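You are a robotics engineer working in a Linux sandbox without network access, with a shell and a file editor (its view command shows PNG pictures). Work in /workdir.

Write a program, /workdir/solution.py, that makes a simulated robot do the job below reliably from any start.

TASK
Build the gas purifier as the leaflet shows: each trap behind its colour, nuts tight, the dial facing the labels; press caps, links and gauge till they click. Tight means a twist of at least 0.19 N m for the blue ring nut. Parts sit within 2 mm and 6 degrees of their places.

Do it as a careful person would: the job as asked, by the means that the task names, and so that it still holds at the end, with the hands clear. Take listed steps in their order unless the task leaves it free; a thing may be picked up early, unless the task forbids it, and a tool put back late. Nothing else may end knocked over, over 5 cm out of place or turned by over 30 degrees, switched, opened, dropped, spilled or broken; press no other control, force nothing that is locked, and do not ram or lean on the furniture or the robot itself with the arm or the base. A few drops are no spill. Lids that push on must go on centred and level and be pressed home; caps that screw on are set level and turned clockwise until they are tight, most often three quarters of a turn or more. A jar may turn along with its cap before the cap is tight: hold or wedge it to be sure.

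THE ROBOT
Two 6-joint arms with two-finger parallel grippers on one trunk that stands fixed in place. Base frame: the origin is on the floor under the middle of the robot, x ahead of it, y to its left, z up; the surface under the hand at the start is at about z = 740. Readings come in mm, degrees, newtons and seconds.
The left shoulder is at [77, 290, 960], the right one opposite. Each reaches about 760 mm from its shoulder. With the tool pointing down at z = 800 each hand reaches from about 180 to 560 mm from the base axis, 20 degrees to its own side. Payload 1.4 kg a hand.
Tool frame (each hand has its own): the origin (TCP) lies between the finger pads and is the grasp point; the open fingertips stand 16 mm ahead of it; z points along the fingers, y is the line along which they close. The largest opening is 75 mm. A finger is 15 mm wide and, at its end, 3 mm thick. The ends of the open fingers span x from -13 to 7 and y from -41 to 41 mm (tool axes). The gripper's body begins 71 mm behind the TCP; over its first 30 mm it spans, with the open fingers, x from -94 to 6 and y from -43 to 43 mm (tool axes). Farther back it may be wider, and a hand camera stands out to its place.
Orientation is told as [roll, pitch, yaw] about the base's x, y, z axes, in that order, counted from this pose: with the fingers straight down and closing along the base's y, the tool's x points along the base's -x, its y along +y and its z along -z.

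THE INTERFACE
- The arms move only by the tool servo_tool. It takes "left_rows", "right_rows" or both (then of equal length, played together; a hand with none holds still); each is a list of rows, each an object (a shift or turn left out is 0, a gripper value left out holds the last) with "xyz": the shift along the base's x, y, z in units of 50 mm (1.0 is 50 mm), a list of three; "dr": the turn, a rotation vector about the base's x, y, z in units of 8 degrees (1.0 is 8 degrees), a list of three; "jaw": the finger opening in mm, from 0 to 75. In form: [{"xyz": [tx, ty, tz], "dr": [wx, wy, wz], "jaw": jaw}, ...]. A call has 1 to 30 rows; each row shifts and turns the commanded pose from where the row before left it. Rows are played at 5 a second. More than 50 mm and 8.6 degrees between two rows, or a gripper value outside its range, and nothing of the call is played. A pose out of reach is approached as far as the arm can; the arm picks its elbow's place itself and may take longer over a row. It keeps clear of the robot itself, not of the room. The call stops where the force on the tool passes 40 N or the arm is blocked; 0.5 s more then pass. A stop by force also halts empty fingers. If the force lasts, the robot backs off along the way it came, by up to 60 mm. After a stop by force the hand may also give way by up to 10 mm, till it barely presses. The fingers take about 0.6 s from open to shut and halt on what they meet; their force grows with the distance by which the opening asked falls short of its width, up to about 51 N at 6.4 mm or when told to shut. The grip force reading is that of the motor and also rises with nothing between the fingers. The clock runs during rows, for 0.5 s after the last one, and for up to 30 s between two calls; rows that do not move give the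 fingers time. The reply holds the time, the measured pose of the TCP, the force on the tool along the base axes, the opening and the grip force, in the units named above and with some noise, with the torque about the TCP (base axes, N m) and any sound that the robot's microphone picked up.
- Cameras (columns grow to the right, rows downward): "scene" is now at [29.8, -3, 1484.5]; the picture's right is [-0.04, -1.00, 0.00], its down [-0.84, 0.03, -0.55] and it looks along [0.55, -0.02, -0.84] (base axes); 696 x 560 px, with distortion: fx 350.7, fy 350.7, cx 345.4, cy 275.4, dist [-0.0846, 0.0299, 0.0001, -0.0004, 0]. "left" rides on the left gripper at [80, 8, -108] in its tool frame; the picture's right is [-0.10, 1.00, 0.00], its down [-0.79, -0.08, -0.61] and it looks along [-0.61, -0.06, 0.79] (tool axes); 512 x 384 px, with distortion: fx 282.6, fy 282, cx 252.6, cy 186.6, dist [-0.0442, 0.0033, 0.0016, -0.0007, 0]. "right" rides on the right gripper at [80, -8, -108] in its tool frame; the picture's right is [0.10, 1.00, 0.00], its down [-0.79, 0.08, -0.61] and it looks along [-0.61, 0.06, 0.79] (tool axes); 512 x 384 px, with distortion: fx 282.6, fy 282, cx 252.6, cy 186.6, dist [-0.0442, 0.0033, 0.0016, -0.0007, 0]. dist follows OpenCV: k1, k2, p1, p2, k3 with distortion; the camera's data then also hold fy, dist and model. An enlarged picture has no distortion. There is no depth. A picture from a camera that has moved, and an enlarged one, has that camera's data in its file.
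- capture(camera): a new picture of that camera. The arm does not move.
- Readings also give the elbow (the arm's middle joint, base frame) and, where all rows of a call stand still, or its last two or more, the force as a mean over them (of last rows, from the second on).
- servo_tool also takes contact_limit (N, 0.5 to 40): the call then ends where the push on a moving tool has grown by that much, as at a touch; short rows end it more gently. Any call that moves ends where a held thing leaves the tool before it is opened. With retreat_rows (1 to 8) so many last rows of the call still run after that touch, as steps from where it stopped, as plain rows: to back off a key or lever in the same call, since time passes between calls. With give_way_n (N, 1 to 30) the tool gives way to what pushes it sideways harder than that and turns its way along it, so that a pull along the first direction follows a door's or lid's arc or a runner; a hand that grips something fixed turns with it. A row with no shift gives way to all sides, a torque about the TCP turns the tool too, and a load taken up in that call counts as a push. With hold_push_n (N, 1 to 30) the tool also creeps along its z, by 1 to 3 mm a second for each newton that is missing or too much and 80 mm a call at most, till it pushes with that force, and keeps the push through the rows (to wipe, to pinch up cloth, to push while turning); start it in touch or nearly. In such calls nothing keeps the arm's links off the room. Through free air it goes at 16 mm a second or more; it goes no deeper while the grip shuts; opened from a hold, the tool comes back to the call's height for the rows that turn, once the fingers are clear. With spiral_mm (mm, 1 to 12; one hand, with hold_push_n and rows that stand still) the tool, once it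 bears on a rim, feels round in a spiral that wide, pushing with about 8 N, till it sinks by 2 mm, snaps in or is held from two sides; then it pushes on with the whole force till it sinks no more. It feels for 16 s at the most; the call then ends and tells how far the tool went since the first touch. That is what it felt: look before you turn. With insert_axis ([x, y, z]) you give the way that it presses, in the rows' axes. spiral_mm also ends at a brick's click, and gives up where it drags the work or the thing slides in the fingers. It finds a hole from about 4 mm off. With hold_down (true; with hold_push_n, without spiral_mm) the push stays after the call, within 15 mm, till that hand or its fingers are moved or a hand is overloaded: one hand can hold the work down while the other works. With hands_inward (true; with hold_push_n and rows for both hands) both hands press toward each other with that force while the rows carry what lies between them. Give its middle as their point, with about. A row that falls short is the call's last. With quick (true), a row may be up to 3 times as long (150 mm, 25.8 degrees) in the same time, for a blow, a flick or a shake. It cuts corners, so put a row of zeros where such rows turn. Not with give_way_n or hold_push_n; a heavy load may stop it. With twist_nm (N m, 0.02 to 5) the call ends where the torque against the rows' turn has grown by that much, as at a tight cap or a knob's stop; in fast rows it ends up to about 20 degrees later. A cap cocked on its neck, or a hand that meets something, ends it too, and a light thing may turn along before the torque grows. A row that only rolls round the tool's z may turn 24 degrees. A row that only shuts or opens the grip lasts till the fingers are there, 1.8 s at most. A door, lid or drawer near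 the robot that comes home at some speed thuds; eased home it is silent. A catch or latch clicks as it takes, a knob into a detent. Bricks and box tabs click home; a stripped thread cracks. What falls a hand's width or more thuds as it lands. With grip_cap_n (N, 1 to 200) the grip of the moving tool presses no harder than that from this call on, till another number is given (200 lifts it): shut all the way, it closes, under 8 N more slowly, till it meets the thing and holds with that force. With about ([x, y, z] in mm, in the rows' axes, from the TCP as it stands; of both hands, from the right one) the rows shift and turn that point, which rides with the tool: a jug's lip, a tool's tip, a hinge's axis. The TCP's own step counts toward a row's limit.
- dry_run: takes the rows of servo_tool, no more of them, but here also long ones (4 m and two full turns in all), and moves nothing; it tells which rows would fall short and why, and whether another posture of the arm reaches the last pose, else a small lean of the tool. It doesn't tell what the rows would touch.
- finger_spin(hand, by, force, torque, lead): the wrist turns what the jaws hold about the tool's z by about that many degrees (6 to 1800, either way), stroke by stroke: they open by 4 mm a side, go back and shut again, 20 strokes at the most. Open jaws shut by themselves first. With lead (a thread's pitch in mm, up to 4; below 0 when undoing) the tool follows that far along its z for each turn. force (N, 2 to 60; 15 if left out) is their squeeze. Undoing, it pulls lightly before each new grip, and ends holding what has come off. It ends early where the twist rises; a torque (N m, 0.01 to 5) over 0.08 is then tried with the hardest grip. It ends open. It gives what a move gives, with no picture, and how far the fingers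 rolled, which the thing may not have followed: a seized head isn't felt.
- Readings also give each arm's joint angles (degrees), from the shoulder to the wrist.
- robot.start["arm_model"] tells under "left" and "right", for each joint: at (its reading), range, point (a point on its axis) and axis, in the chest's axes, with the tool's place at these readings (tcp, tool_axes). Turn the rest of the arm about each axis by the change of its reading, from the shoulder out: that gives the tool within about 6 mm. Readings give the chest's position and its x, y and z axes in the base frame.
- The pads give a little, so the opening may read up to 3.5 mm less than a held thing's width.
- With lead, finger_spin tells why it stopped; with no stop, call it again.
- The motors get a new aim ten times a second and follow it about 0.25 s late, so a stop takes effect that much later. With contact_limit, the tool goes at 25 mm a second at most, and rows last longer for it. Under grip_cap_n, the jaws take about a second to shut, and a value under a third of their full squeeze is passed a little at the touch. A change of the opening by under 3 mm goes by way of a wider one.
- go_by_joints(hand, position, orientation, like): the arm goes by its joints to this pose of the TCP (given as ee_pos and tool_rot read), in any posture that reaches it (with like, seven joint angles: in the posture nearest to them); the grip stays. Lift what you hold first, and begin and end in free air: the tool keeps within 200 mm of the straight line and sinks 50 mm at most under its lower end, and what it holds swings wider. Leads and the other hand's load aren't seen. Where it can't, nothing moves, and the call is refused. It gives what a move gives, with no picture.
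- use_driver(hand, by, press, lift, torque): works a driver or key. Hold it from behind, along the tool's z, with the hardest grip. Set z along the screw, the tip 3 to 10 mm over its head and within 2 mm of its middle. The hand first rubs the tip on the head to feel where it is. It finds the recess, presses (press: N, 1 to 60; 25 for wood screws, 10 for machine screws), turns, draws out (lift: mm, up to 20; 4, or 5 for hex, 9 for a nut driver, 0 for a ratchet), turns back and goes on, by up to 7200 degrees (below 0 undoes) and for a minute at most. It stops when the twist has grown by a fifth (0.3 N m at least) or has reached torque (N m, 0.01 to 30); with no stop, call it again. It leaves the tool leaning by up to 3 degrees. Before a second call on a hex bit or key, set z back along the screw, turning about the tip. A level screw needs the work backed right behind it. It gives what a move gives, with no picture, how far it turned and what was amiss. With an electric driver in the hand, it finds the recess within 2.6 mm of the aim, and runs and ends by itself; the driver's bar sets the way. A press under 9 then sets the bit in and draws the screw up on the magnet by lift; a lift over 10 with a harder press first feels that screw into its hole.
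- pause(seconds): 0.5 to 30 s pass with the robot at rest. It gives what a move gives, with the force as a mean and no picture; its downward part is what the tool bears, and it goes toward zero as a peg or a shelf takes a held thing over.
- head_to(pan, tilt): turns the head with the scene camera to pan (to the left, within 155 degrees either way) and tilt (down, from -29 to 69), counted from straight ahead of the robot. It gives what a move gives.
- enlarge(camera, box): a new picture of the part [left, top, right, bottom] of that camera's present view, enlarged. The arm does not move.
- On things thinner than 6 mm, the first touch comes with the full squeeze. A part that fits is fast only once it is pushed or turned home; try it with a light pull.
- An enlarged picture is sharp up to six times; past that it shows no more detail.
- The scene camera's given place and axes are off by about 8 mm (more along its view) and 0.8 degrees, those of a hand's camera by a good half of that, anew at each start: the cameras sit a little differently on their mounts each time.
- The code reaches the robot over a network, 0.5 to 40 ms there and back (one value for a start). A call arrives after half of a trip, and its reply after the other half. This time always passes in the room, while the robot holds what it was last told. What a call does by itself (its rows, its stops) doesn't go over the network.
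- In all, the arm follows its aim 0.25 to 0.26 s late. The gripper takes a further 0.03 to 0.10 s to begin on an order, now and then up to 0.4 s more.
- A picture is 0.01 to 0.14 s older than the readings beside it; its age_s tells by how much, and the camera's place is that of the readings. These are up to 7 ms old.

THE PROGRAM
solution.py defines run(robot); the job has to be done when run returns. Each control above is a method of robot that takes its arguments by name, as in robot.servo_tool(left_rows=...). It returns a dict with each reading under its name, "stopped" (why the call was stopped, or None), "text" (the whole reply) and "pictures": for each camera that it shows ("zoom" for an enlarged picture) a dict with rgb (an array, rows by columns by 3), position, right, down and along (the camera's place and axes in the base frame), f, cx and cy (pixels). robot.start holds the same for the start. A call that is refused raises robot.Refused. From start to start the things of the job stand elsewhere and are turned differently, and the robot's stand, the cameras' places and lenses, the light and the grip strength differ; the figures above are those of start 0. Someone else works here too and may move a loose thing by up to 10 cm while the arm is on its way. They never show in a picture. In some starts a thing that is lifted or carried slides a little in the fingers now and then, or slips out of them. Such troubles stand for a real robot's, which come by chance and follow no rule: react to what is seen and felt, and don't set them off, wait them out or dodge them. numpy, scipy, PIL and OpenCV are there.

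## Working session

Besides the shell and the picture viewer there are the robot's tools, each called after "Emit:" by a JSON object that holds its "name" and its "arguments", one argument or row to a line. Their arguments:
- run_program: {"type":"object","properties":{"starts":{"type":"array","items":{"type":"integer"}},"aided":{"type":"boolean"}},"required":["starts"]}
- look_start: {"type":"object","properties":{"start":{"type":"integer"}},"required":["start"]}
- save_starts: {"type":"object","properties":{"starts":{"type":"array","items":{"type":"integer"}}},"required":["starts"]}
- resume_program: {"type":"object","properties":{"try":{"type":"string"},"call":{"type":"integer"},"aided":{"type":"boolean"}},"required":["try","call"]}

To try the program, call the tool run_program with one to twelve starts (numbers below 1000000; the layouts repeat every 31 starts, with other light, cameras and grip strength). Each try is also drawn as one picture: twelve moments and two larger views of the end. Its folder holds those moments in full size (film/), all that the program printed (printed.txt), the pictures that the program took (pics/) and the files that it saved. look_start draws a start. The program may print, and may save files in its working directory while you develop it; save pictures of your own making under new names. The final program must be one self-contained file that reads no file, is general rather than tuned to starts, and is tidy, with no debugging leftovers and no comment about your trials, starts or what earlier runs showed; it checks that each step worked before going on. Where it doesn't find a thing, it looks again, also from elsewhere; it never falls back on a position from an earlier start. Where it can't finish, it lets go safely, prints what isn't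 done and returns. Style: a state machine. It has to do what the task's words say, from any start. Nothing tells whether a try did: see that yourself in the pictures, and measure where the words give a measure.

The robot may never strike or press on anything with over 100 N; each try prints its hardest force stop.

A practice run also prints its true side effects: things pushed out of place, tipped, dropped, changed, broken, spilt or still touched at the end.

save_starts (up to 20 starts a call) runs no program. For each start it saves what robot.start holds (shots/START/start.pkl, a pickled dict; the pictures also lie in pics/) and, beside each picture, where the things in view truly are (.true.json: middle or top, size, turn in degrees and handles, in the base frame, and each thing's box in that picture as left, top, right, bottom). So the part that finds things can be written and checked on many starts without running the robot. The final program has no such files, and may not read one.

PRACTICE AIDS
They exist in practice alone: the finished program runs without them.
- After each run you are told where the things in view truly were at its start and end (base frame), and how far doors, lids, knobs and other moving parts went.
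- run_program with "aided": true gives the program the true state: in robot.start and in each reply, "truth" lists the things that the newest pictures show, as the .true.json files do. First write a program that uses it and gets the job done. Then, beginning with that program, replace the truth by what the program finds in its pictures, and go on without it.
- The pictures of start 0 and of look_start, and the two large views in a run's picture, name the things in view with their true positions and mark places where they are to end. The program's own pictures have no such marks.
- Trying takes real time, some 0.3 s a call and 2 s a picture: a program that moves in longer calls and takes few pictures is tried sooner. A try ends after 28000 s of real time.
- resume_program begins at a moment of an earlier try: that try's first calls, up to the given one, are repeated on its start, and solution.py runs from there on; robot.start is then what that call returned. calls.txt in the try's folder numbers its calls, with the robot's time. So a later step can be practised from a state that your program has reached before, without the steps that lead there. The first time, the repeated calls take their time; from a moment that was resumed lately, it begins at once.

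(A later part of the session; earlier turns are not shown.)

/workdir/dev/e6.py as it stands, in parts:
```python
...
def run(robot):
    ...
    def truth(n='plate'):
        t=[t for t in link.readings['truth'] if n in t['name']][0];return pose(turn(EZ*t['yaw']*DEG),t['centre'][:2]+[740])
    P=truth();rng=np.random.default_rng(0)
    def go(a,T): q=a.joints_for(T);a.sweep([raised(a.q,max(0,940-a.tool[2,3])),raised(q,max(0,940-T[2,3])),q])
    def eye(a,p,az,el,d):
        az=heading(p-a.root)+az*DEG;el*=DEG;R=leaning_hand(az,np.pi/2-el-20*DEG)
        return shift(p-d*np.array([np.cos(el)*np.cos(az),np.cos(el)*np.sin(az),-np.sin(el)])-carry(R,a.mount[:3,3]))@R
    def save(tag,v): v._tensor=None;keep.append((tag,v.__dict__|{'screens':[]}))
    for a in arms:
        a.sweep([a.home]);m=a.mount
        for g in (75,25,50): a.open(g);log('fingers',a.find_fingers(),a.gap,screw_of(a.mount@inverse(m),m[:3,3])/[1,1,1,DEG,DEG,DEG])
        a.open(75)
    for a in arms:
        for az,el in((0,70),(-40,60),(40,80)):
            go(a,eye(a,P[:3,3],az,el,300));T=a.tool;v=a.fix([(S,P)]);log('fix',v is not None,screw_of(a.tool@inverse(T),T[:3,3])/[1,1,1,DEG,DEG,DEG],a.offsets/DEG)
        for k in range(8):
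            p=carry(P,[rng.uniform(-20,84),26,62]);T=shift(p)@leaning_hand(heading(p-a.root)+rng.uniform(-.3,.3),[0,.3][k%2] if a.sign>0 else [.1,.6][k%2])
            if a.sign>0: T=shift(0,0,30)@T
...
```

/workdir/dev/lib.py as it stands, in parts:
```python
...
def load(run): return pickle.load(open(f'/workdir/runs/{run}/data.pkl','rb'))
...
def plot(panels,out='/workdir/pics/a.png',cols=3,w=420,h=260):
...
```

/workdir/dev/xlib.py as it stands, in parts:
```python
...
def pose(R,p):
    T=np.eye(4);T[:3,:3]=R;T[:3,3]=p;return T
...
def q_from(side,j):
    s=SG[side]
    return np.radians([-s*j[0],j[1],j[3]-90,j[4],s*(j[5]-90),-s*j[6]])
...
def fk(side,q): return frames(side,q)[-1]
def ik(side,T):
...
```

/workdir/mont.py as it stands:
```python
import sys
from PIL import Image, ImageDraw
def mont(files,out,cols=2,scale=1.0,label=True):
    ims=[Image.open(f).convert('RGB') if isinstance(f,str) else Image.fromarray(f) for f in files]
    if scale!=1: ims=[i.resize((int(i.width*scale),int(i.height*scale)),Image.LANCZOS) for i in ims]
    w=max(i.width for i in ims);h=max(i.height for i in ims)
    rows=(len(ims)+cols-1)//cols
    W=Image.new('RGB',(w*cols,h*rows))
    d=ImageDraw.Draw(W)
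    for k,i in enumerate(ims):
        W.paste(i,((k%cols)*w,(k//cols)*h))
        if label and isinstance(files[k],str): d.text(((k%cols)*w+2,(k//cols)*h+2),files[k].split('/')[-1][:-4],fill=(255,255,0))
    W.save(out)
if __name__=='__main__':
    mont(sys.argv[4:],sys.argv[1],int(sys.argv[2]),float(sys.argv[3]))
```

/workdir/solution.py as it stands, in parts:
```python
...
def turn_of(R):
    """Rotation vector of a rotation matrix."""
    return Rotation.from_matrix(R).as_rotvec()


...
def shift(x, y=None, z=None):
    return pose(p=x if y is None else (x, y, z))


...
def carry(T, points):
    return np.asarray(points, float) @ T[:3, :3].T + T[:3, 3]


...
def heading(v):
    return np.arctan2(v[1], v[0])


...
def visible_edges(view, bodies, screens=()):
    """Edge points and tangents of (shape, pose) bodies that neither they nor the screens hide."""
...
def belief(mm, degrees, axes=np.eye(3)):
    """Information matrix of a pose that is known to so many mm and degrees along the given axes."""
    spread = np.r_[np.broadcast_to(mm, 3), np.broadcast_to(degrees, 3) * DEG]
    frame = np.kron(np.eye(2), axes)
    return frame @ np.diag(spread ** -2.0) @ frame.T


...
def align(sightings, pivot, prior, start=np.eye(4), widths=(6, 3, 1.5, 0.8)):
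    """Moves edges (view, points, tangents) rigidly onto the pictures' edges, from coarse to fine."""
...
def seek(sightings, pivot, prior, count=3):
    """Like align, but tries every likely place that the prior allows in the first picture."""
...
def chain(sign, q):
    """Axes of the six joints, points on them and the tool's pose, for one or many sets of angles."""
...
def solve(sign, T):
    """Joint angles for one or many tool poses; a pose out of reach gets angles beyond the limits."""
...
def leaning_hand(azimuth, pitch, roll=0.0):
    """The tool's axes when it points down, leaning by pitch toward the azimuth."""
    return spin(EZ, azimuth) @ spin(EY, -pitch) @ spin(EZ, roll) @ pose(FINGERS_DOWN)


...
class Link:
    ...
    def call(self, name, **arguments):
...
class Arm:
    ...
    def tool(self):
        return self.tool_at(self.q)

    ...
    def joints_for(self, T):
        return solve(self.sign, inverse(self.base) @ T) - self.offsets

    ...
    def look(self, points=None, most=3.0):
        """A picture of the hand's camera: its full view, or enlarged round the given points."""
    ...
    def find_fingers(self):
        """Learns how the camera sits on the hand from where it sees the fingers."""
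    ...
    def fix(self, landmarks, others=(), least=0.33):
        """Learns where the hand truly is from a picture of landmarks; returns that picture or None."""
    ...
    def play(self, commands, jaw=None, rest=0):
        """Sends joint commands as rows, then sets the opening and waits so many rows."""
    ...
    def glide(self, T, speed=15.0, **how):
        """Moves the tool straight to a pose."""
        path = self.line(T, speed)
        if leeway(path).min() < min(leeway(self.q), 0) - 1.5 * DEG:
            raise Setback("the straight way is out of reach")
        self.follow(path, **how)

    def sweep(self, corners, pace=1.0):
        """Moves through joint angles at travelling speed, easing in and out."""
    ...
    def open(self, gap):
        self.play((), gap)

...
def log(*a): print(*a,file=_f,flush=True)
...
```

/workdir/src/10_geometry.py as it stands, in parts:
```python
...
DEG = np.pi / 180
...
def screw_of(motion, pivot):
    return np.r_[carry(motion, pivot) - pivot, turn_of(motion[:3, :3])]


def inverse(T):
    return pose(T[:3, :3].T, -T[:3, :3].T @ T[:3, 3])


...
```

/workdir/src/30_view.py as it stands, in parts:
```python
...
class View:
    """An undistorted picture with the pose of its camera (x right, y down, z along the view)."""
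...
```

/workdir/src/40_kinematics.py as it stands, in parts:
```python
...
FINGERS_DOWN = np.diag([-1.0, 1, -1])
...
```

View /workdir/pics/a.png

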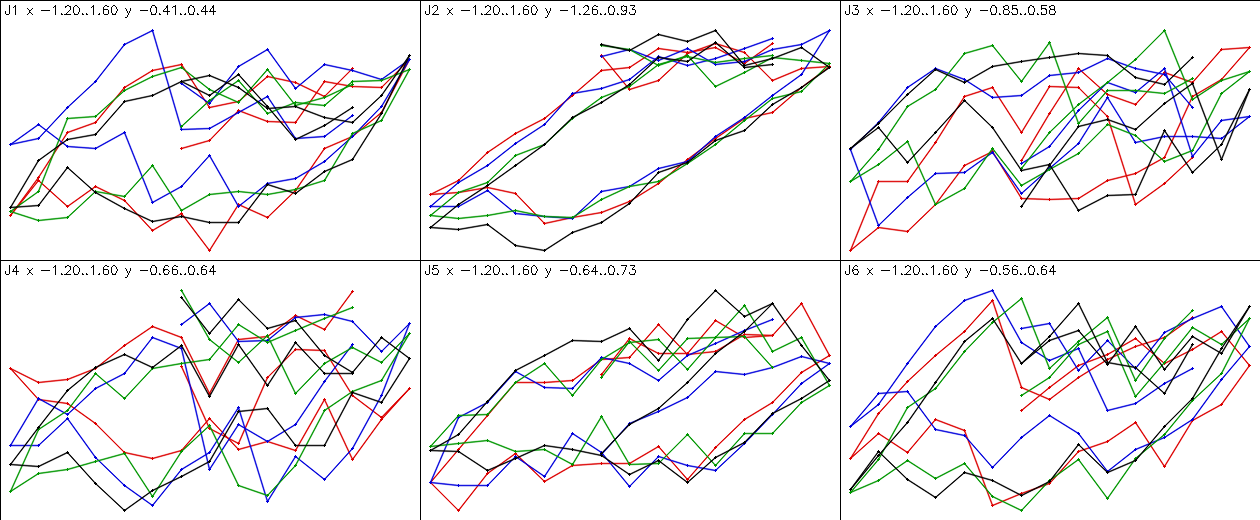

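```bash
cd /workdir/dev && cat > t2.py <<'EOF'
from lib import *
import xlib
pan=[[f'J{j+1}',[]] for j in range(6)];E=[]
for run in('007_start1','007_start4'):
    rec,_=load(run);on=None
    for r in rec:
        if r[0]=='mark':
            if on:
                C,Q=np.degrees(C),np.degrees(Q)
                for j in range(6): pan[j][1].append((C[:,j]-C[0,j],C[:,j]-Q[:,j]))
            on=r[2] if r[1]=='steps' else None;C=[];Q=[]
        elif on:
            C.append(xlib.ik(on,r[3][on]));Q.append(xlib.q_from(on,r[2][on+'_joint angles']))
            T=pose(Rotation.from_euler('xyz',r[2][on+'_tool_rot'],degrees=True).as_matrix()@FINGERS_DOWN,r[2][on+'_ee_pos']);E.append(screw_of(T@inverse(xlib.fk(on,Q[-1])),T[:3,3])/[1,1,1,DEG,DEG,DEG])
plot(pan,w=360,h=200);E=np.array(E);print(E.mean(0),E.std(0))
rec,pics=load('008_start9')
for r in rec[2:18]: print(r[2]['left_joint angles'],r[2]['left_ee_pos'],r[2]['left_tool_rot'])
rec,pics=load('006_start1')
for key in('T','q'):
  D=np.array([screw_of(inverse(p['T']['right'] if key=='T' else xlib.fk('right',p['q']['right']))@View(p).given,np.zeros(3)) for p in pics if p['cam']=='right']);print(key,D.std(0)/[1,1,1,DEG,DEG,DEG])
EOF
python3 t2.py
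```

```text
[ 0.02 -0.04  0.03 -0.   -0.01 -0.  ] [0.21 0.23 0.24 0.04 0.05 0.05]
[-10.0, 20.0, 0.0, 128.6, 30.7, 90.2, -9.9] [303.9, 351.4, 789.8] [0.4, -0.8, 0.1]
[-9.9, 20.9, 0.0, 128.8, 29.8, 90.2, -9.9] [303.2, 350.7, 784.9] [0.3, -0.5, 0.0]
[-10.0, 21.5, 0.0, 129.2, 28.8, 90.2, -9.9] [302.6, 351.1, 780.7] [0.3, -0.5, 0.1]
[-9.9, 22.3, 0.0, 129.4, 27.8, 90.2, -9.9] [303.3, 351.0, 776.7] [0.3, -0.5, 0.0]
[-9.9, 23.0, 0.0, 129.5, 27.0, 90.2, -9.9] [303.2, 350.6, 772.6] [0.3, -0.5, 0.0]
[-9.9, 23.8, 0.0, 129.6, 26.0, 90.2, -9.9] [303.7, 350.7, 768.6] [0.3, -0.5, 0.0]
[-9.8, 24.4, 0.0, 130.0, 25.1, 90.2, -9.9] [302.8, 350.2, 764.7] [0.3, -0.4, 0.0]
[-9.8, 25.3, 0.0, 130.0, 24.3, 90.2, -9.8] [302.7, 350.1, 760.4] [0.3, -0.3, -0.1]
[-9.9, 26.0, 0.0, 130.2, 23.3, 90.2, -9.9] [303.2, 350.8, 756.8] [0.3, -0.4, 0.0]
[-9.9, 26.3, 0.0, 130.2, 22.9, 90.2, -9.9] [303.3, 350.7, 755.0] [0.3, -0.5, 0.0]
[-9.9, 26.4, 0.0, 130.2, 22.8, 90.2, -9.9] [303.4, 350.6, 754.6] [0.3, -0.5, 0.0]
[-9.9, 26.5, 0.0, 130.2, 22.7, 90.3, -9.9] [303.5, 350.8, 754.2] [0.3, -0.5, 0.0]
[-9.9, 26.6, 0.0, 130.2, 22.7, 90.3, -9.9] [303.5, 350.7, 753.9] [0.3, -0.5, 0.0]
[-9.9, 26.7, 0.0, 130.1, 22.8, 90.3, -9.9] [303.3, 351.0, 753.5] [0.3, -0.3, 0.0]
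[-9.9, 27.0, 0.0, 129.9, 23.0, 90.3, -9.9] [303.4, 351.0, 753.1] [0.3, -0.1, 0.0]
[-9.9, 26.9, 0.0, 129.8, 23.1, 90.3, -9.9] [303.5, 351.0, 753.6] [0.3, -0.1, 0.0]
T [0.49 0.55 0.3  0.08 0.04 0.05]
q [0.57 0.56 0.25 0.09 0.05 0.07]
```

View /workdir/pics/a.png

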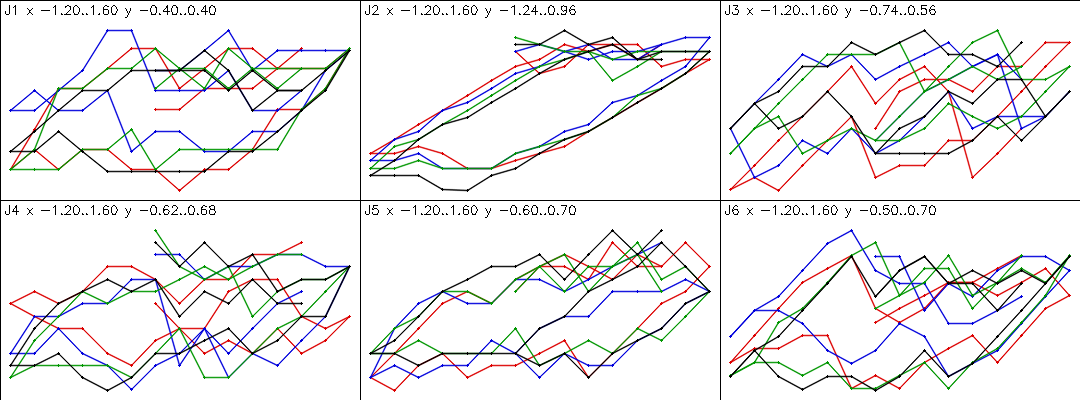

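```bash
cd /workdir && python3 - <<'EOF'
s=open('dev/e6.py').read()
head=s[:s.index("    for a in arms:\n        a.sweep([a.home])")]
open('dev/ehead.py','w').write(head)
open('dev/e7.py','w').write('''
    arms[0].sweep([arms[0].home]);a=arms[1];a.sweep([a.home]);a.find_fingers()
    go(a,eye(a,P[:3,3],0,70,300));a.fix([(S,P)])
    p=carry(P,[30,26,85]);go(a,shift(p)@leaning_hand(heading(p-a.root),.2));a.fix([(S,P)])
    q=solve(a.sign,a.aim);out=[]
    for j in (5,4,3,0,2,1):
        for s in [1]*11+[-1]*15+[1]*7:
            q=q+np.eye(6)[j]*s*(.25 if j==1 else .13)*DEG;a.play([q])
            v=a.look();F=align([(v,*visible_edges(v,[(S,P)]))],v.eye,belief(10,3));T=inverse(F.motion)@a.tool
            out.append((j,q,a.q,a.joints_for(T),a.tool,T,F.score))
    pickle.dump(out,open('data.pkl','wb'))
''')
EOF
cat src/[1-4]*.py dev/ehead.py dev/e7.py > solution.py
cat > dev/t3.py <<'EOF'
from lib import *
D=pickle.load(open(sorted(glob.glob('../runs/*/data.pkl'))[-1],'rb'));pan=[]
J=np.array([d[0] for d in D]);C,Q,V=(np.degrees([d[k] for d in D]) for k in(1,2,3));n=np.arange(len(D))
for j in range(6): pan.append((f'J{j+1}',[(n,X[:,j]-C[0,j]) for X in(C,Q,V)]))
E=np.array([d[5][:3,3]-d[4][:3,3] for d in D]);pan.append(('seen-read',[(n,e) for e in E.T]))
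plot(pan,cols=2,w=640,h=210)
EOF
```

```text
(no output)
```

Emit:
{"name": "run_program", "arguments": {
  "starts": [9],
  "aided": true
}}

```text
start 9: the program ran to its end; ended at 163 s after 405 calls; force stops 0; side effects: none; picture: runs/012_start9/film.png
truly, at the start (base frame, mm): purifier plate middle [413.0, 55.0, 763.0], turned -176.0 degrees; seal disc middle [403.0, 431.0, 757.0], turned -90.0 degrees; orange moisture trap middle [483.0, 279.0, 793.0], turned -90.0 degrees; clear guard sleeve middle [352.0, 511.0, 785.0], turned -5.0 degrees; seal disc middle [403.0, 355.0, 757.0], turned -90.0 degrees; green oxygen trap middle [464.0, 456.0, 793.0], turned -141.0 degrees; clear guard sleeve middle [609.0, 157.0, 785.0], turned 85.0 degrees; seal disc middle [403.0, 279.0, 757.0], turned -90.0 degrees; black hydrocarbon trap middle [483.0, 355.0, 793.0], turned -90.0 degrees; clear guard sleeve middle [318.0, 221.0, 785.0], turned -161.0 degrees; blue ring nut middle [407.0, -179.0, 757.0], turned -90.0 degrees; sleeve cap middle [645.0, -274.0, 747.0], turned 135.0 degrees; blue ring nut middle [407.0, -255.0, 757.0], turned -90.0 degrees; sleeve cap middle [299.0, -208.0, 747.0], turned -115.0 degrees; blue ring nut middle [407.0, -331.0, 757.0], turned -90.0 degrees; sleeve cap middle [530.0, -404.0, 747.0], turned -38.0 degrees
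truly, at the end (base frame, mm): purifier plate middle [413.0, 55.0, 763.0], turned -176.0 degrees; seal disc middle [403.0, 431.0, 757.0], turned -90.0 degrees; orange moisture trap middle [483.0, 279.0, 793.0], turned -90.0 degrees; clear guard sleeve middle [352.0, 511.0, 785.0], turned -5.0 degrees; seal disc middle [403.0, 355.0, 757.0], turned -90.0 degrees; green oxygen trap middle [464.0, 456.0, 793.0], turned -141.0 degrees; clear guard sleeve middle [609.0, 157.0, 785.0], turned 85.0 degrees; seal disc middle [403.0, 279.0, 757.0], turned -90.0 degrees; black hydrocarbon trap middle [483.0, 355.0, 793.0], turned -90.0 degrees; clear guard sleeve middle [318.0, 221.0, 785.0], turned -161.0 degrees; blue ring nut middle [407.0, -179.0, 757.0], turned -90.0 degrees; sleeve cap middle [645.0, -274.0, 747.0], turned 135.0 degrees; sleeve cap middle [299.0, -208.0, 747.0], turned -115.0 degrees; copper link middle [371.0, -82.0, 760.0], turned -164.0 degrees; copper link middle [628.0, -164.0, 760.0], turned -115.0 degrees; purifier fittings board middle [475.0, -255.0, 751.0], turned -90.0 degrees
```

```bash
cd /workdir/dev && python3 t3.py
```

```text
(no output)
```

View /workdir/pics/a.png

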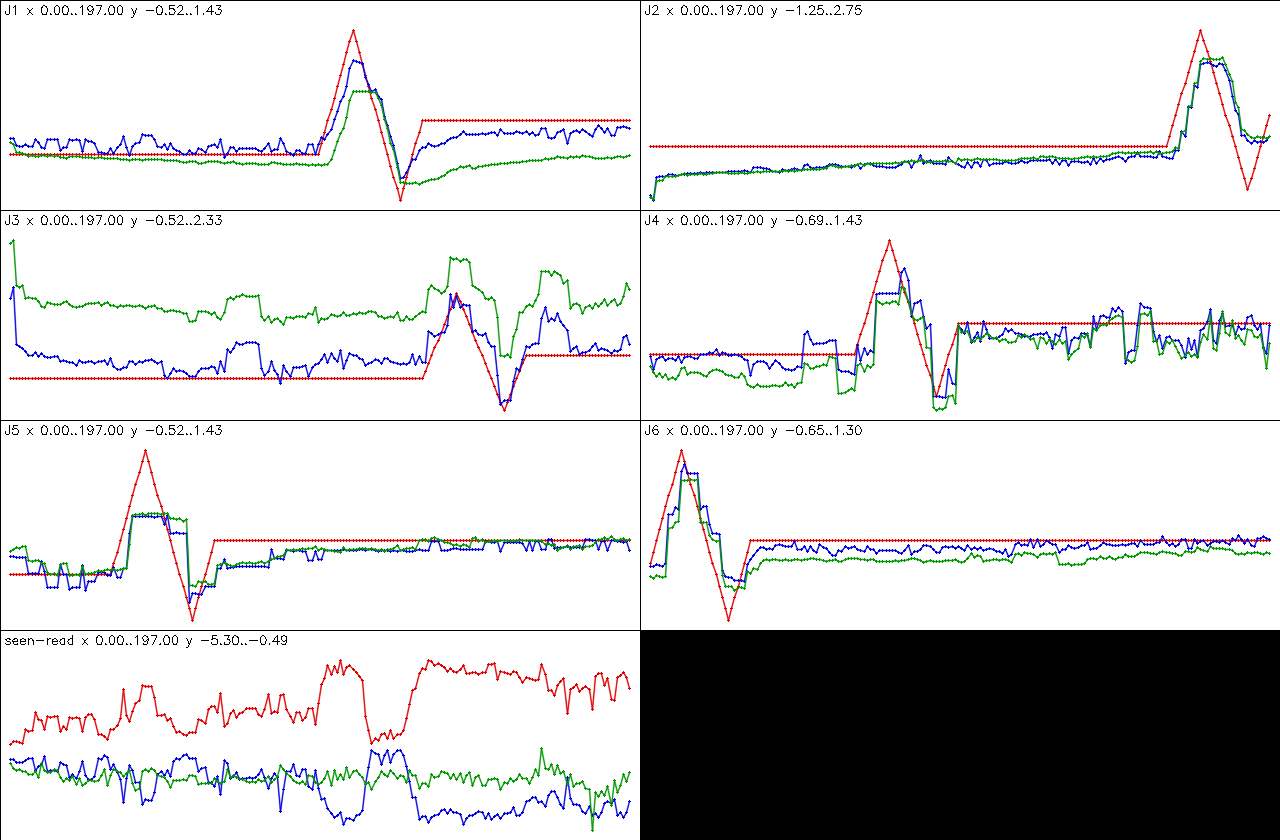

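```bash
cd /workdir
cat > dev/e7.py <<'EOF'

    arms[0].sweep([arms[0].home]);a=arms[1];a.sweep([a.home]);a.find_fingers()
    go(a,eye(a,P[:3,3],0,70,300));a.fix([(S,P)])
    def seen():
        v=a.look();F=seek([(v,*visible_edges(v,[(S,P)]))],v.eye,belief(3,.7));return inverse(F.motion)@a.tool
    for pitch,x,az in((0,60,0),(.2,20,.3),(.78,0,-.6),(.78,-60,0)):
      p=carry(P,[x,26,115]);T=shift(p)@leaning_hand(heading(p-a.root)+az,pitch)
      for mode in range(4):
        go(a,shift(0,0,30)@T);a.glide(T,10);U=T;E=[];c=solve(a.sign,a.aim)
        v=a.joints_for(shift(0,0,10)@T)-a.joints_for(T);d=np.sign(v);d[[0,4,5]]=1,-1,1
        w=d*np.maximum(2*abs(v),np.radians([1.3,2.5,2,2,2.5,2]))
        for k in range(6):
            W=seen();E.append((W[:3,3]-U[:3,3]).round(1))
            if k==5: break
            U=shift(rng.normal()*.5,rng.normal()*.5,-4*(k%2))@T
            c=c+a.joints_for(U)-a.joints_for(W) if k else a.q+a.joints_for(U)-a.joints_for(W)+d*a.friction
            if mode==0: a.play(c+np.array([w/2,w,w,(w+v)/2,v,v*2/3,v/3,0*v]))
            if mode==1: a.play(c+np.array([w,w,v,0*v]))
            if mode==2: a.play(c+np.array([w,w,w*2/3,w/3,0*v]))
            if mode==3: a.play(c+np.array([w,w,v,v]+[v*i/7 for i in range(6,-1,-1)]))
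        log(pitch,mode,*E,turn_of(W[:3,:3]@U[:3,:3].T)/DEG)
EOF
cat src/[1-4]*.py dev/ehead.py dev/e7.py > solution.py
cat > L <<'EOF'
#!/bin/sh
cat $(ls -d /workdir/runs/*$1 | tail -1)/log.txt | sed 's/  */ /g;s/\[ /[/g;s/ \]/]/g'
EOF
chmod +x L
```

```text
(no output)
```

Emit:
{"name": "run_program", "arguments": {
  "starts": [9],
  "aided": true
}}

```text
start 9: the program ran to its end; ended at 225 s after 215 calls; force stops 0; side effects: none; picture: runs/013_start9/film.png
truly, at the start (base frame, mm): purifier plate middle [413.0, 55.0, 763.0], turned -176.0 degrees; seal disc middle [403.0, 431.0, 757.0], turned -90.0 degrees; orange moisture trap middle [483.0, 279.0, 793.0], turned -90.0 degrees; clear guard sleeve middle [352.0, 511.0, 785.0], turned -5.0 degrees; seal disc middle [403.0, 355.0, 757.0], turned -90.0 degrees; green oxygen trap middle [464.0, 456.0, 793.0], turned -141.0 degrees; clear guard sleeve middle [609.0, 157.0, 785.0], turned 85.0 degrees; seal disc middle [403.0, 279.0, 757.0], turned -90.0 degrees; black hydrocarbon trap middle [483.0, 355.0, 793.0], turned -90.0 degrees; clear guard sleeve middle [318.0, 221.0, 785.0], turned -161.0 degrees; blue ring nut middle [407.0, -179.0, 757.0], turned -90.0 degrees; sleeve cap middle [645.0, -274.0, 747.0], turned 135.0 degrees; blue ring nut middle [407.0, -255.0, 757.0], turned -90.0 degrees; sleeve cap middle [299.0, -208.0, 747.0], turned -115.0 degrees; blue ring nut middle [407.0, -331.0, 757.0], turned -90.0 degrees; sleeve cap middle [530.0, -404.0, 747.0], turned -38.0 degrees
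truly, at the end (base frame, mm): purifier plate middle [413.0, 55.0, 763.0], turned -176.0 degrees; seal disc middle [403.0, 431.0, 757.0], turned -90.0 degrees; orange moisture trap middle [483.0, 279.0, 793.0], turned -90.0 degrees; clear guard sleeve middle [352.0, 511.0, 785.0], turned -5.0 degrees; seal disc middle [403.0, 355.0, 757.0], turned -90.0 degrees; green oxygen trap middle [464.0, 456.0, 793.0], turned -141.0 degrees; clear guard sleeve middle [609.0, 157.0, 785.0], turned 85.0 degrees; seal disc middle [403.0, 279.0, 757.0], turned -90.0 degrees; black hydrocarbon trap middle [483.0, 355.0, 793.0], turned -90.0 degrees; clear guard sleeve middle [318.0, 221.0, 785.0], turned -161.0 degrees; blue ring nut middle [407.0, -179.0, 757.0], turned -90.0 degrees; sleeve cap middle [645.0, -274.0, 747.0], turned 135.0 degrees; blue ring nut middle [407.0, -255.0, 757.0], turned -90.0 degrees; sleeve cap middle [299.0, -208.0, 747.0], turned -115.0 degrees; blue ring nut middle [407.0, -331.0, 757.0], turned -90.0 degrees; copper link middle [371.0, -82.0, 760.0], turned -164.0 degrees
```

```bash
cd /workdir && ./L
```

```text
0 0 [1.5 -1.9 0.2] [-2.7 5.3 14.1] [0.2 0.1 -1.2] [0.8 -0.7 1.3] [-0.2 0.7 -0.5] [0.4 -0. -0.5] [0.06 0.15 0.07]
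0 1 [0.2 -1.7 0.9] [-1.4 5.6 17.2] [-0.3 -0.2 -1.1] [2.5 -1.4 1.5] [-3. 0.5 -4.1] [3.2 -0.2 2.7] [0.22 -0.28 -0.32]
0 2 [2. -1.3 0.9] [-1.8 3.7 13.3] [0.4 -0. 1.9] [-1. 2.1 -2.2] [-1.5 1. 1.5] [2.2 -2.2 0.5] [-0.08 0.29 0.13]
0 3 [1.7 -1.4 -0.4] [-2.4 5.6 14.1] [0.4 -2. -0.8] [1.1 1.7 2.1] [-0.3 0. 1.2] [-0.6 0.3 -2.1] [0.01 -0.01 0.28]
0.2 0 [-1.3 -0.8 -0.] [0.6 4.9 16.3] [-0.8 -1.3 -0.6] [0.9 0.4 0.3] [0. -0.1 0.1] [0.5 0.3 0.5] [0.04 -0.06 -0.08]
0.2 1 [0.9 -1.5 1.7] [-1.2 7.8 18.4] [0.6 -1.1 1.1] [-0. 0.9 2.7] [-1.5 0.9 -1.] [1.9 -0.5 -0.] [0.01 -0.36 -0.13]
0.2 2 [1.3 -1.3 2.8] [-1.2 4.9 19.4] [1.2 0.7 0.8] [-0.8 1.5 1.4] [0.5 -0.8 -0.5] [0.5 0.1 -0.5] [-0.29 0.19 0.]
0.2 3 [-0.4 -2.5 -3.2] [-0.5 6.8 21.] [-0.1 0. -1.] [0.8 -0.7 0.7] [0.1 -0.3 -0.7] [-0.5 0.3 -1.] [-0.11 0.18 0.09]
0.78 0 [-3. -4.8 -1.9] [-0.4 9.3 21.2] [0.8 -1.7 0.4] [-0.3 0.7 0.] [0.5 0.3 -0.4] [-0.4 -0.2 0.8] [-0.14 0.05 0.17]
0.78 1 [-3.3 -4.3 -2.] [3.9 8.2 23.5] [-1.2 -1.5 -2.] [0.7 -0.8 2.] [-1. 0.6 -1.] [0.7 0.4 0.4] [0.01 0.16 -0.13]
0.78 2 [-3.5 -4.6 -1.4] [0.2 7.6 21.] [0.7 -0.8 0.5] [-0.7 1.4 1.9] [-0.1 -1. -3.2] [-0.2 1.3 0.9] [0.05 -0.39 0.2]
0.78 3 [-2. -2.9 -0.9] [-0.5 6.9 20.9] [1.1 -1. 0.1] [0.3 1. 0.8] [0.7 -0.1 0.3] [-1.1 -0.7 -1.6] [-0.22 0.2 0.04]
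0.78 0 [-2.6 -3.9 -0.5] [1.6 7.8 23.] [0. -0.7 -0.4] [-0.3 -0.6 -0.] [-0.5 -0. 0.1] [-0.3 -1.1 0.3] [0.03 0.14 0.08]
0.78 1 [-2.9 -4.3 -1.5] [2.5 6.6 26.5] [-0.8 -2.1 -3.9] [1.9 1.2 4.3] [-1. -1. -1.8] [1. 1.4 -1.5] [0.39 -0.21 0.06]
0.78 2 [-2.4 -3.3 -1.5] [1.9 5.2 23.] [1.5 -2.9 -1.3] [0.3 1.8 2.] [-1.7 0.6 0.7] [1.7 -0.4 -0.3] [0.38 -0.01 0.01]
0.78 3 [-2.1 -4.6 -0.8] [0.3 5.4 23.1] [1.3 -0.4 -1.2] [-0.4 0.6 -1.6] [-0.4 -0.6 2.9] [1.2 0.6 0.] [0.1 -0.01 -0.14]
```

```bash
cd /workdir && cat > dev/e7.py <<'EOF'

    arms[0].sweep([arms[0].home]);a=arms[1];a.sweep([a.home]);a.find_fingers()
    go(a,eye(a,P[:3,3],0,70,300));a.fix([(S,P)])
    def seen():
        v=a.look();F=seek([(v,*visible_edges(v,[(S,P)]))],v.eye,belief(3,.7));return inverse(F.motion)@a.tool
    for pitch,x,az in((.78,0,-.6),(.1,30,0)):
      p=carry(P,[x,26,100]);T=shift(p)@leaning_hand(heading(p-a.root)+az,pitch)
      go(a,shift(0,0,30)@T);a.glide(T,10)
      v=a.joints_for(shift(0,0,10)@T)-a.joints_for(T);d=np.sign(v);d[[0,4,5]]=1,-1,1
      w=d*np.maximum(2*abs(v),np.radians([1.3,2.5,2,2,2.5,2]));o=0*v
      for name,rows in dict(m0=[w/2,w,w,(w+v)/2,v,v*2/3,v/3,o],m1=[w,w,v,o],m2=[w,w,w*2/3,w/3,o],m4=[w,w,w/2,o],m5=[w,w,o],m6=[w,w,v,v/2,o],m7=[v,v,v/2,o]).items():
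        E=[]
        for k in range(8):
            U=shift(rng.normal()*.5,rng.normal()*.5,-4*(k%2))@T
            a.play(a.joints_for(U)+np.array(rows),rest=3);E.append(np.r_[seen()[:3,3]-U[:3,3],a.tool[:3,3]-U[:3,3]])
        log(pitch,name,np.mean(E,0)[:3],np.std(E[1:],0,ddof=1))
    q=solve(a.sign,a.aim);out=[]
    for j in (4,3,0,2,1):
        for s in [1]*10+[-1]*14:
            q=q+np.eye(6)[j]*s*(.25 if j==1 else .13)*DEG;r=np.eye(6)[5]*2*DEG;a.play([q+r,q-r,q+r,q],rest=1)
            T=seen();out.append((j,q,a.q,a.joints_for(T),a.tool,T,0))
    pickle.dump(out,open('data.pkl','wb'))
EOF
cat src/[1-4]*.py dev/ehead.py dev/e7.py > solution.py
```

```text
(no output)
```

Emit:
{"name": "run_program", "arguments": {
  "starts": [9],
  "aided": true
}}

```text
start 9: the program ran to its end; ended at 444 s after 475 calls; force stops 0; side effects: none; picture: runs/014_start9/film.png
truly, at the start (base frame, mm): purifier plate middle [413.0, 55.0, 763.0], turned -176.0 degrees; seal disc middle [403.0, 431.0, 757.0], turned -90.0 degrees; orange moisture trap middle [483.0, 279.0, 793.0], turned -90.0 degrees; clear guard sleeve middle [352.0, 511.0, 785.0], turned -5.0 degrees; seal disc middle [403.0, 355.0, 757.0], turned -90.0 degrees; green oxygen trap middle [464.0, 456.0, 793.0], turned -141.0 degrees; clear guard sleeve middle [609.0, 157.0, 785.0], turned 85.0 degrees; seal disc middle [403.0, 279.0, 757.0], turned -90.0 degrees; black hydrocarbon trap middle [483.0, 355.0, 793.0], turned -90.0 degrees; clear guard sleeve middle [318.0, 221.0, 785.0], turned -161.0 degrees; blue ring nut middle [407.0, -179.0, 757.0], turned -90.0 degrees; sleeve cap middle [645.0, -274.0, 747.0], turned 135.0 degrees; blue ring nut middle [407.0, -255.0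, 757.0], turned -90.0 degrees; sleeve cap middle [299.0, -208.0, 747.0], turned -115.0 degrees; blue ring nut middle [407.0, -331.0, 757.0], turned -90.0 degrees; sleeve cap middle [530.0, -404.0, 747.0], turned -38.0 degrees
truly, at the end (base frame, mm): purifier plate middle [413.0, 55.0, 763.0], turned -176.0 degrees; seal disc middle [403.0, 431.0, 757.0], turned -90.0 degrees; orange moisture trap middle [483.0, 279.0, 793.0], turned -90.0 degrees; clear guard sleeve middle [352.0, 511.0, 785.0], turned -5.0 degrees; seal disc middle [403.0, 355.0, 757.0], turned -90.0 degrees; green oxygen trap middle [464.0, 456.0, 793.0], turned -141.0 degrees; clear guard sleeve middle [609.0, 157.0, 785.0], turned 85.0 degrees; seal disc middle [403.0, 279.0, 757.0], turned -90.0 degrees; black hydrocarbon trap middle [483.0, 355.0, 793.0], turned -90.0 degrees; clear guard sleeve middle [318.0, 221.0, 785.0], turned -161.0 degrees; blue ring nut middle [407.0, -179.0, 757.0], turned -90.0 degrees; sleeve cap middle [645.0, -274.0, 747.0], turned 135.0 degrees; sleeve cap middle [299.0, -208.0, 747.0], turned -115.0 degrees; sleeve cap middle [530.0, -404.0, 747.0], turned -38.0 degrees; copper link middle [371.0, -82.0, 760.0], turned -164.0 degrees; copper link middle [628.0, -164.0, 760.0], turned -115.0 degrees
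```

```bash
cd /workdir && ./L; cd dev; python3 t3.py
```

```text
0.78 m0 [-6.06 -2.54 2.14] [0.71 0.7 0.61 0.69 0.72 0.63]
0.78 m1 [-5.21 -0.35 5.18] [0.84 0.82 0.93 0.84 0.82 0.94]
0.78 m2 [-6.07 -0.94 3.23] [0.55 0.54 0.93 0.56 0.52 0.89]
0.78 m4 [-4.93 -0.42 4.11] [0.81 0.54 0.83 0.88 0.57 0.81]
0.78 m5 [-4.96 -0.21 5.1] [0.73 1.56 1.91 0.74 1.56 1.86]
0.78 m6 [-5.19 -1.86 2.05] [0.83 0.6 0.76 0.89 0.65 0.74]
0.78 m7 [-5.02 -4.63 -3.01] [1.14 1.46 2.82 1.18 1.26 2.76]
0.1 m0 [-2.97 -0.61 1.62] [0.51 0.93 1.3 0.61 0.9 1.19]
0.1 m1 [-3.07 0.27 4.97] [1.13 0.46 1.03 1.12 0.37 1.1]
0.1 m2 [-3.61 -0.54 1.39] [0.73 0.9 1.34 0.74 0.96 1.36]
0.1 m4 [-3.07 0.14 3.28] [0.97 1.1 1.79 0.94 1.18 1.71]
0.1 m5 [-3.95 0.65 2.82] [0.76 0.74 1.23 0.73 0.68 1.27]
0.1 m6 [-3.92 -0.74 1.47] [0.45 0.74 1.24 0.51 0.67 1.13]
0.1 m7 [-1.78 -1.32 -1.17] [0.93 0.27 1.91 0.61 0.37 1.75]
```

View /workdir/pics/a.png

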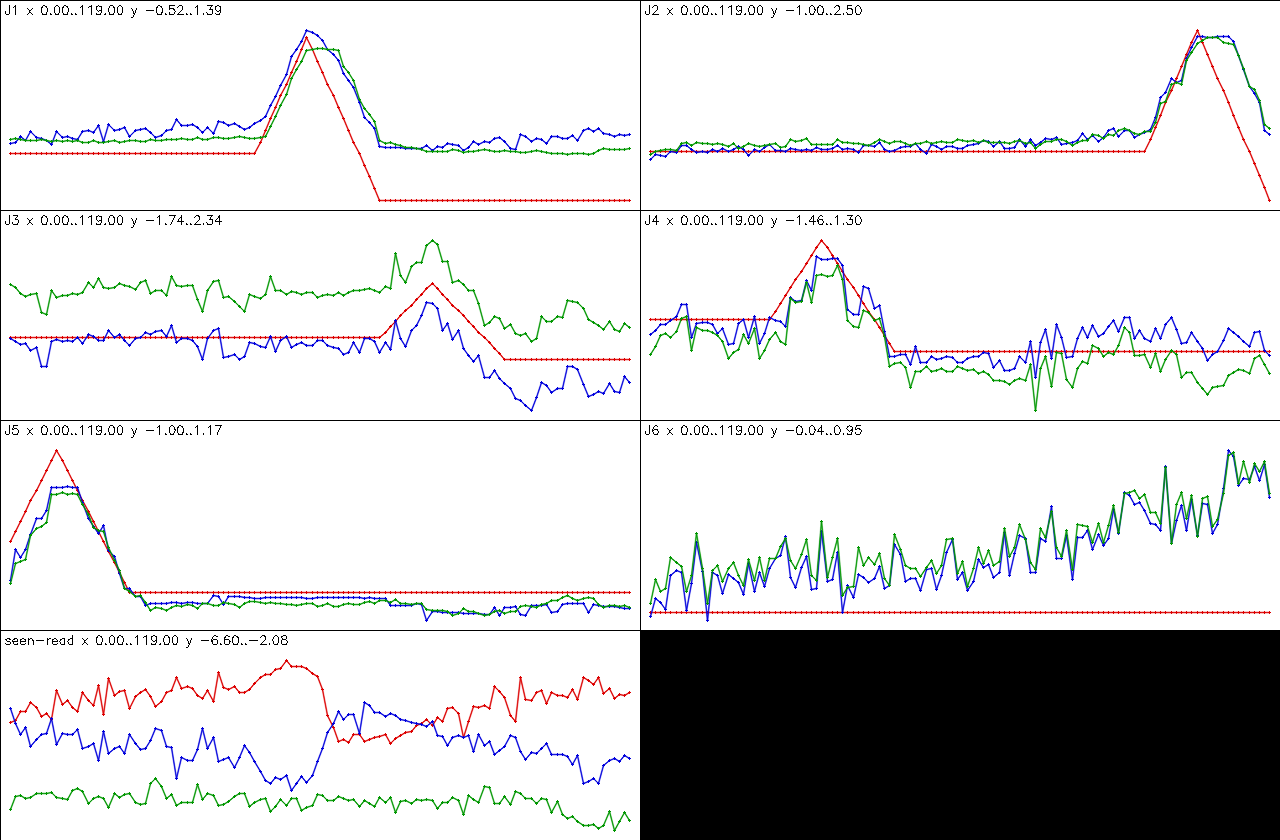

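```bash
cd /workdir/dev && cat > t2.py <<'EOF'
from lib import *
import xlib
for run in('007_start1','007_start4'):
  rec,_=load(run);pan=[]
  for side in('left','right'):
    L=[];on=False;marks=[]
    for r in rec:
        if r[0]=='mark': on=r[2]==side and r[1]!='end';marks+=[(r[1],len(L))]*on
        elif on:
            T=pose(Rotation.from_euler('xyz',r[2][side+'_tool_rot'],degrees=True).as_matrix()@FINGERS_DOWN,r[2][side+'_ee_pos'])
            L.append(np.degrees(xlib.ik(side,r[3][side])-xlib.ik(side,T)))
    L=np.array(L);globals().setdefault('A',[]).append(L)
print(marks)
plot([(f'J{j+1}',[(np.arange(len(L)),L[:,j]) for L in A]) for j in range(6)],cols=2,w=600,h=170)
EOF
python3 t2.py
```

```text
[('steps', 0), ('ramps', 35), ('wait', 59), ('dither', 62)]
```

View /workdir/pics/a.png

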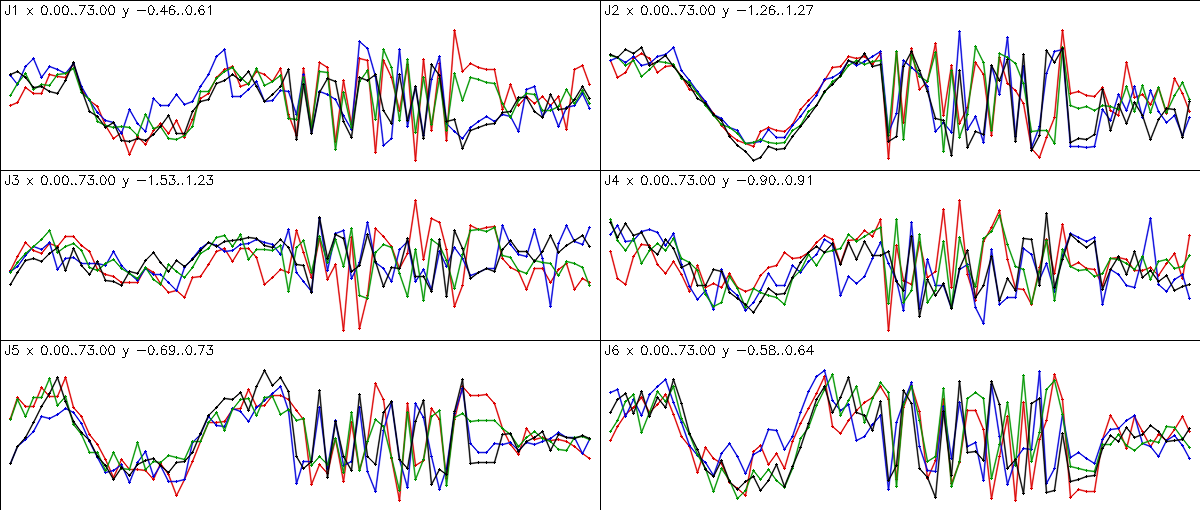

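```bash
cd /workdir && cat > dev/e7.py <<'EOF'

    arms[0].sweep([arms[0].home]);a=arms[1];a.sweep([a.home]);a.find_fingers()
    go(a,eye(a,P[:3,3],0,70,300));a.fix([(S,P)])
    def seen():
        v=a.look();F=seek([(v,*visible_edges(v,[(S,P)]))],v.eye,belief(3,.7));return inverse(F.motion)@a.tool
    def goj(T):
        link.call('go_by_joints',hand='right',position=T[:3,3].tolist(),orientation=Rotation.from_matrix(T[:3,:3]@FINGERS_DOWN).as_euler('xyz',degrees=True).tolist());a.aim=T
    p=carry(P,[30,26,100]);T=shift(p)@leaning_hand(heading(p-a.root),.3)
    go(a,shift(0,0,30)@T);a.glide(T,10);q=a.joints_for(T);C=chain(-1,q)[2]
    v=a.joints_for(shift(0,0,10)@T)-q;d=np.sign(v);d[[0,4,5]]=1,-1,1
    w=d*np.maximum(2*abs(v),np.radians([1.3,2.5,2,2,2.5,2]));o=0*v
    line=lambda ks:np.array([solve(-1,shift(k*np.array([-20,0,20.]))@C) for k in ks])
    def raw(rows): link.call('servo_tool',right_rows=rows)
    tests=dict(trans=lambda:a.play(line([.5,1,1,.75,.5,.25,0]),rest=2),
      slow=lambda:a.play(line([.5,1,1,.75,.5,.4,.3,.2,.15,.1,.05,0]),rest=2),
      m0=lambda:a.play(q+np.array([w/2,w,w,(w+v)/2,v,v*2/3,v/3,o]),rest=2),
      goj=lambda:(goj(chain(-1,q+w)[2]),goj(C),a.play((),rest=2)),
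      zero=lambda:a.play((),rest=2),
      roll=lambda:raw([{'dr':[0,0,.25]},{'dr':[0,0,-.25]},{},{}]),
      r4=lambda:raw([{'xyz':[0,0,-.0004]}]*30),r3=lambda:raw([{'xyz':[0,0,-.004]}]*3),r2=lambda:raw([{'xyz':[0,0,-.012]}]))
    for name,f in tests.items():
        E=[];goj(chain(-1,q+w)[2]);goj(C)
        for k in range(9): f();E.append(seen()[:3,3]-T[:3,3])
        log(name,*np.round(E,1).T)
EOF
cat src/[1-4]*.py dev/ehead.py dev/e7.py > solution.py
```

```text
(no output)
```

Emit:
{"name": "run_program", "arguments": {
  "starts": [9],
  "aided": true
}}

```text
start 9: the program ran to its end; ended at 223 s after 207 calls; force stops 0; side effects: none; picture: runs/015_start9/film.png
truly, at the start (base frame, mm): purifier plate middle [413.0, 55.0, 763.0], turned -176.0 degrees; seal disc middle [403.0, 431.0, 757.0], turned -90.0 degrees; orange moisture trap middle [483.0, 279.0, 793.0], turned -90.0 degrees; clear guard sleeve middle [352.0, 511.0, 785.0], turned -5.0 degrees; seal disc middle [403.0, 355.0, 757.0], turned -90.0 degrees; green oxygen trap middle [464.0, 456.0, 793.0], turned -141.0 degrees; clear guard sleeve middle [609.0, 157.0, 785.0], turned 85.0 degrees; seal disc middle [403.0, 279.0, 757.0], turned -90.0 degrees; black hydrocarbon trap middle [483.0, 355.0, 793.0], turned -90.0 degrees; clear guard sleeve middle [318.0, 221.0, 785.0], turned -161.0 degrees; blue ring nut middle [407.0, -179.0, 757.0], turned -90.0 degrees; sleeve cap middle [645.0, -274.0, 747.0], turned 135.0 degrees; blue ring nut middle [407.0, -255.0, 757.0], turned -90.0 degrees; sleeve cap middle [299.0, -208.0, 747.0], turned -115.0 degrees; blue ring nut middle [407.0, -331.0, 757.0], turned -90.0 degrees; sleeve cap middle [530.0, -404.0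, 747.0], turned -38.0 degrees
truly, at the end (base frame, mm): purifier plate middle [413.0, 55.0, 763.0], turned -176.0 degrees; seal disc middle [403.0, 431.0, 757.0], turned -90.0 degrees; orange moisture trap middle [483.0, 279.0, 793.0], turned -90.0 degrees; clear guard sleeve middle [352.0, 511.0, 785.0], turned -5.0 degrees; seal disc middle [403.0, 355.0, 757.0], turned -90.0 degrees; green oxygen trap middle [464.0, 456.0, 793.0], turned -141.0 degrees; clear guard sleeve middle [609.0, 157.0, 785.0], turned 85.0 degrees; seal disc middle [403.0, 279.0, 757.0], turned -90.0 degrees; black hydrocarbon trap middle [483.0, 355.0, 793.0], turned -90.0 degrees; clear guard sleeve middle [318.0, 221.0, 785.0], turned -161.0 degrees; blue ring nut middle [407.0, -179.0, 757.0], turned -90.0 degrees; sleeve cap middle [645.0, -274.0, 747.0], turned 135.0 degrees; blue ring nut middle [407.0, -255.0, 757.0], turned -90.0 degrees; sleeve cap middle [299.0, -208.0, 747.0], turned -115.0 degrees; copper link middle [371.0, -82.0, 760.0], turned -164.0 degrees; copper link middle [628.0, -164.0, 760.0], turned -115.0 degrees
```

```bash
cd /workdir && ./L
```

```text
trans [-7.2 -8. -7.4 -6.9 -6.9 -7.4 -6.6 -7.3 -7.3] [-4.5 -5.3 -5.4 -4. -6.1 -5.8 -6. -5.4 -5.3] [0.6 -0.2 0.4 0.9 -0. 0.2 0.4 1.1 -0.2]
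slow [-7.1 -6.6 -7.3 -6.4 -7.4 -6.4 -7.5 -7.3 -6.5] [-3.6 -4.1 -3.5 -3.6 -4.3 -4. -4. -4.7 -4.4] [1.4 1.1 0. 1.2 0.8 1.1 2.2 0.5 0.2]
m0 [-2.3 -3.2 -2.8 -3.1 -2.5 -1.9 -4.1 -4.4 -4.1] [-0.1 0.1 -0. 0.3 -0.6 -0.1 0.7 0.1 0.2] [6.3 7.1 6.2 7.3 6.3 7.3 7.4 5.3 7.8]
goj [-1.8 -2.2 -2. -1.8 -1.7 -1.3 -2.4 -1.9 -1.7] [3.5 3.2 2.6 2.6 2.5 3.2 2.7 1.1 2.3] [10.8 10.2 10.1 10. 9.1 10.5 9.1 7.3 9.2]
zero [-1.9 -1.9 -1.9 -1.9 -1.8 -1.8 -1.8 -1.8 -1.8] [2.9 2.8 2.7 2.5 2.5 2.4 2.3 2.2 2.1] [9.6 9.4 9.3 9.2 9.1 8.9 8.8 8.7 8.6]
roll [-3.3 -4.1 -4. -4. -3.5 -3.5 -2.6 -3.5 -3.] [0.6 -0.6 -0.8 -1.4 -1.1 -1.5 -1.1 -1.7 -1.4] [4.5 2.5 2.5 1. 1. 1. 1. 1. 1.]
r4 [-1.4 -1.5 -1.6 -1.7 -1.7 -1.8 -1.9 -1.7 -1.8] [0.6 0.1 -0.3 -0.8 -1.1 -1.5 -1.8 -1.6 -2.] [7.2 6.5 6. 5.4 4.9 4.4 4. 3.5 2.9]
r3 [-1.7 -2. -2.8 -2.6 -2.3 -2.3 -2.4 -2.3 -2.3] [1.3 1. -0.7 -0.7 -0.6 -0.7 -0.9 -0.8 -0.8] [6.4 5.5 3.6 3. 2.4 2.2 0.9 0.7 0.6]
r2 [-2.5 -3.4 -3.1 -2.7 -2.7 -2.7 -2.5 -2.6 -2.4] [1.2 -0.4 -0.5 -0.1 -0.2 -0.2 0. -0.2 0.] [8.1 3.9 3.6 3.2 2.4 2.4 2.1 1.5 1.3]
```

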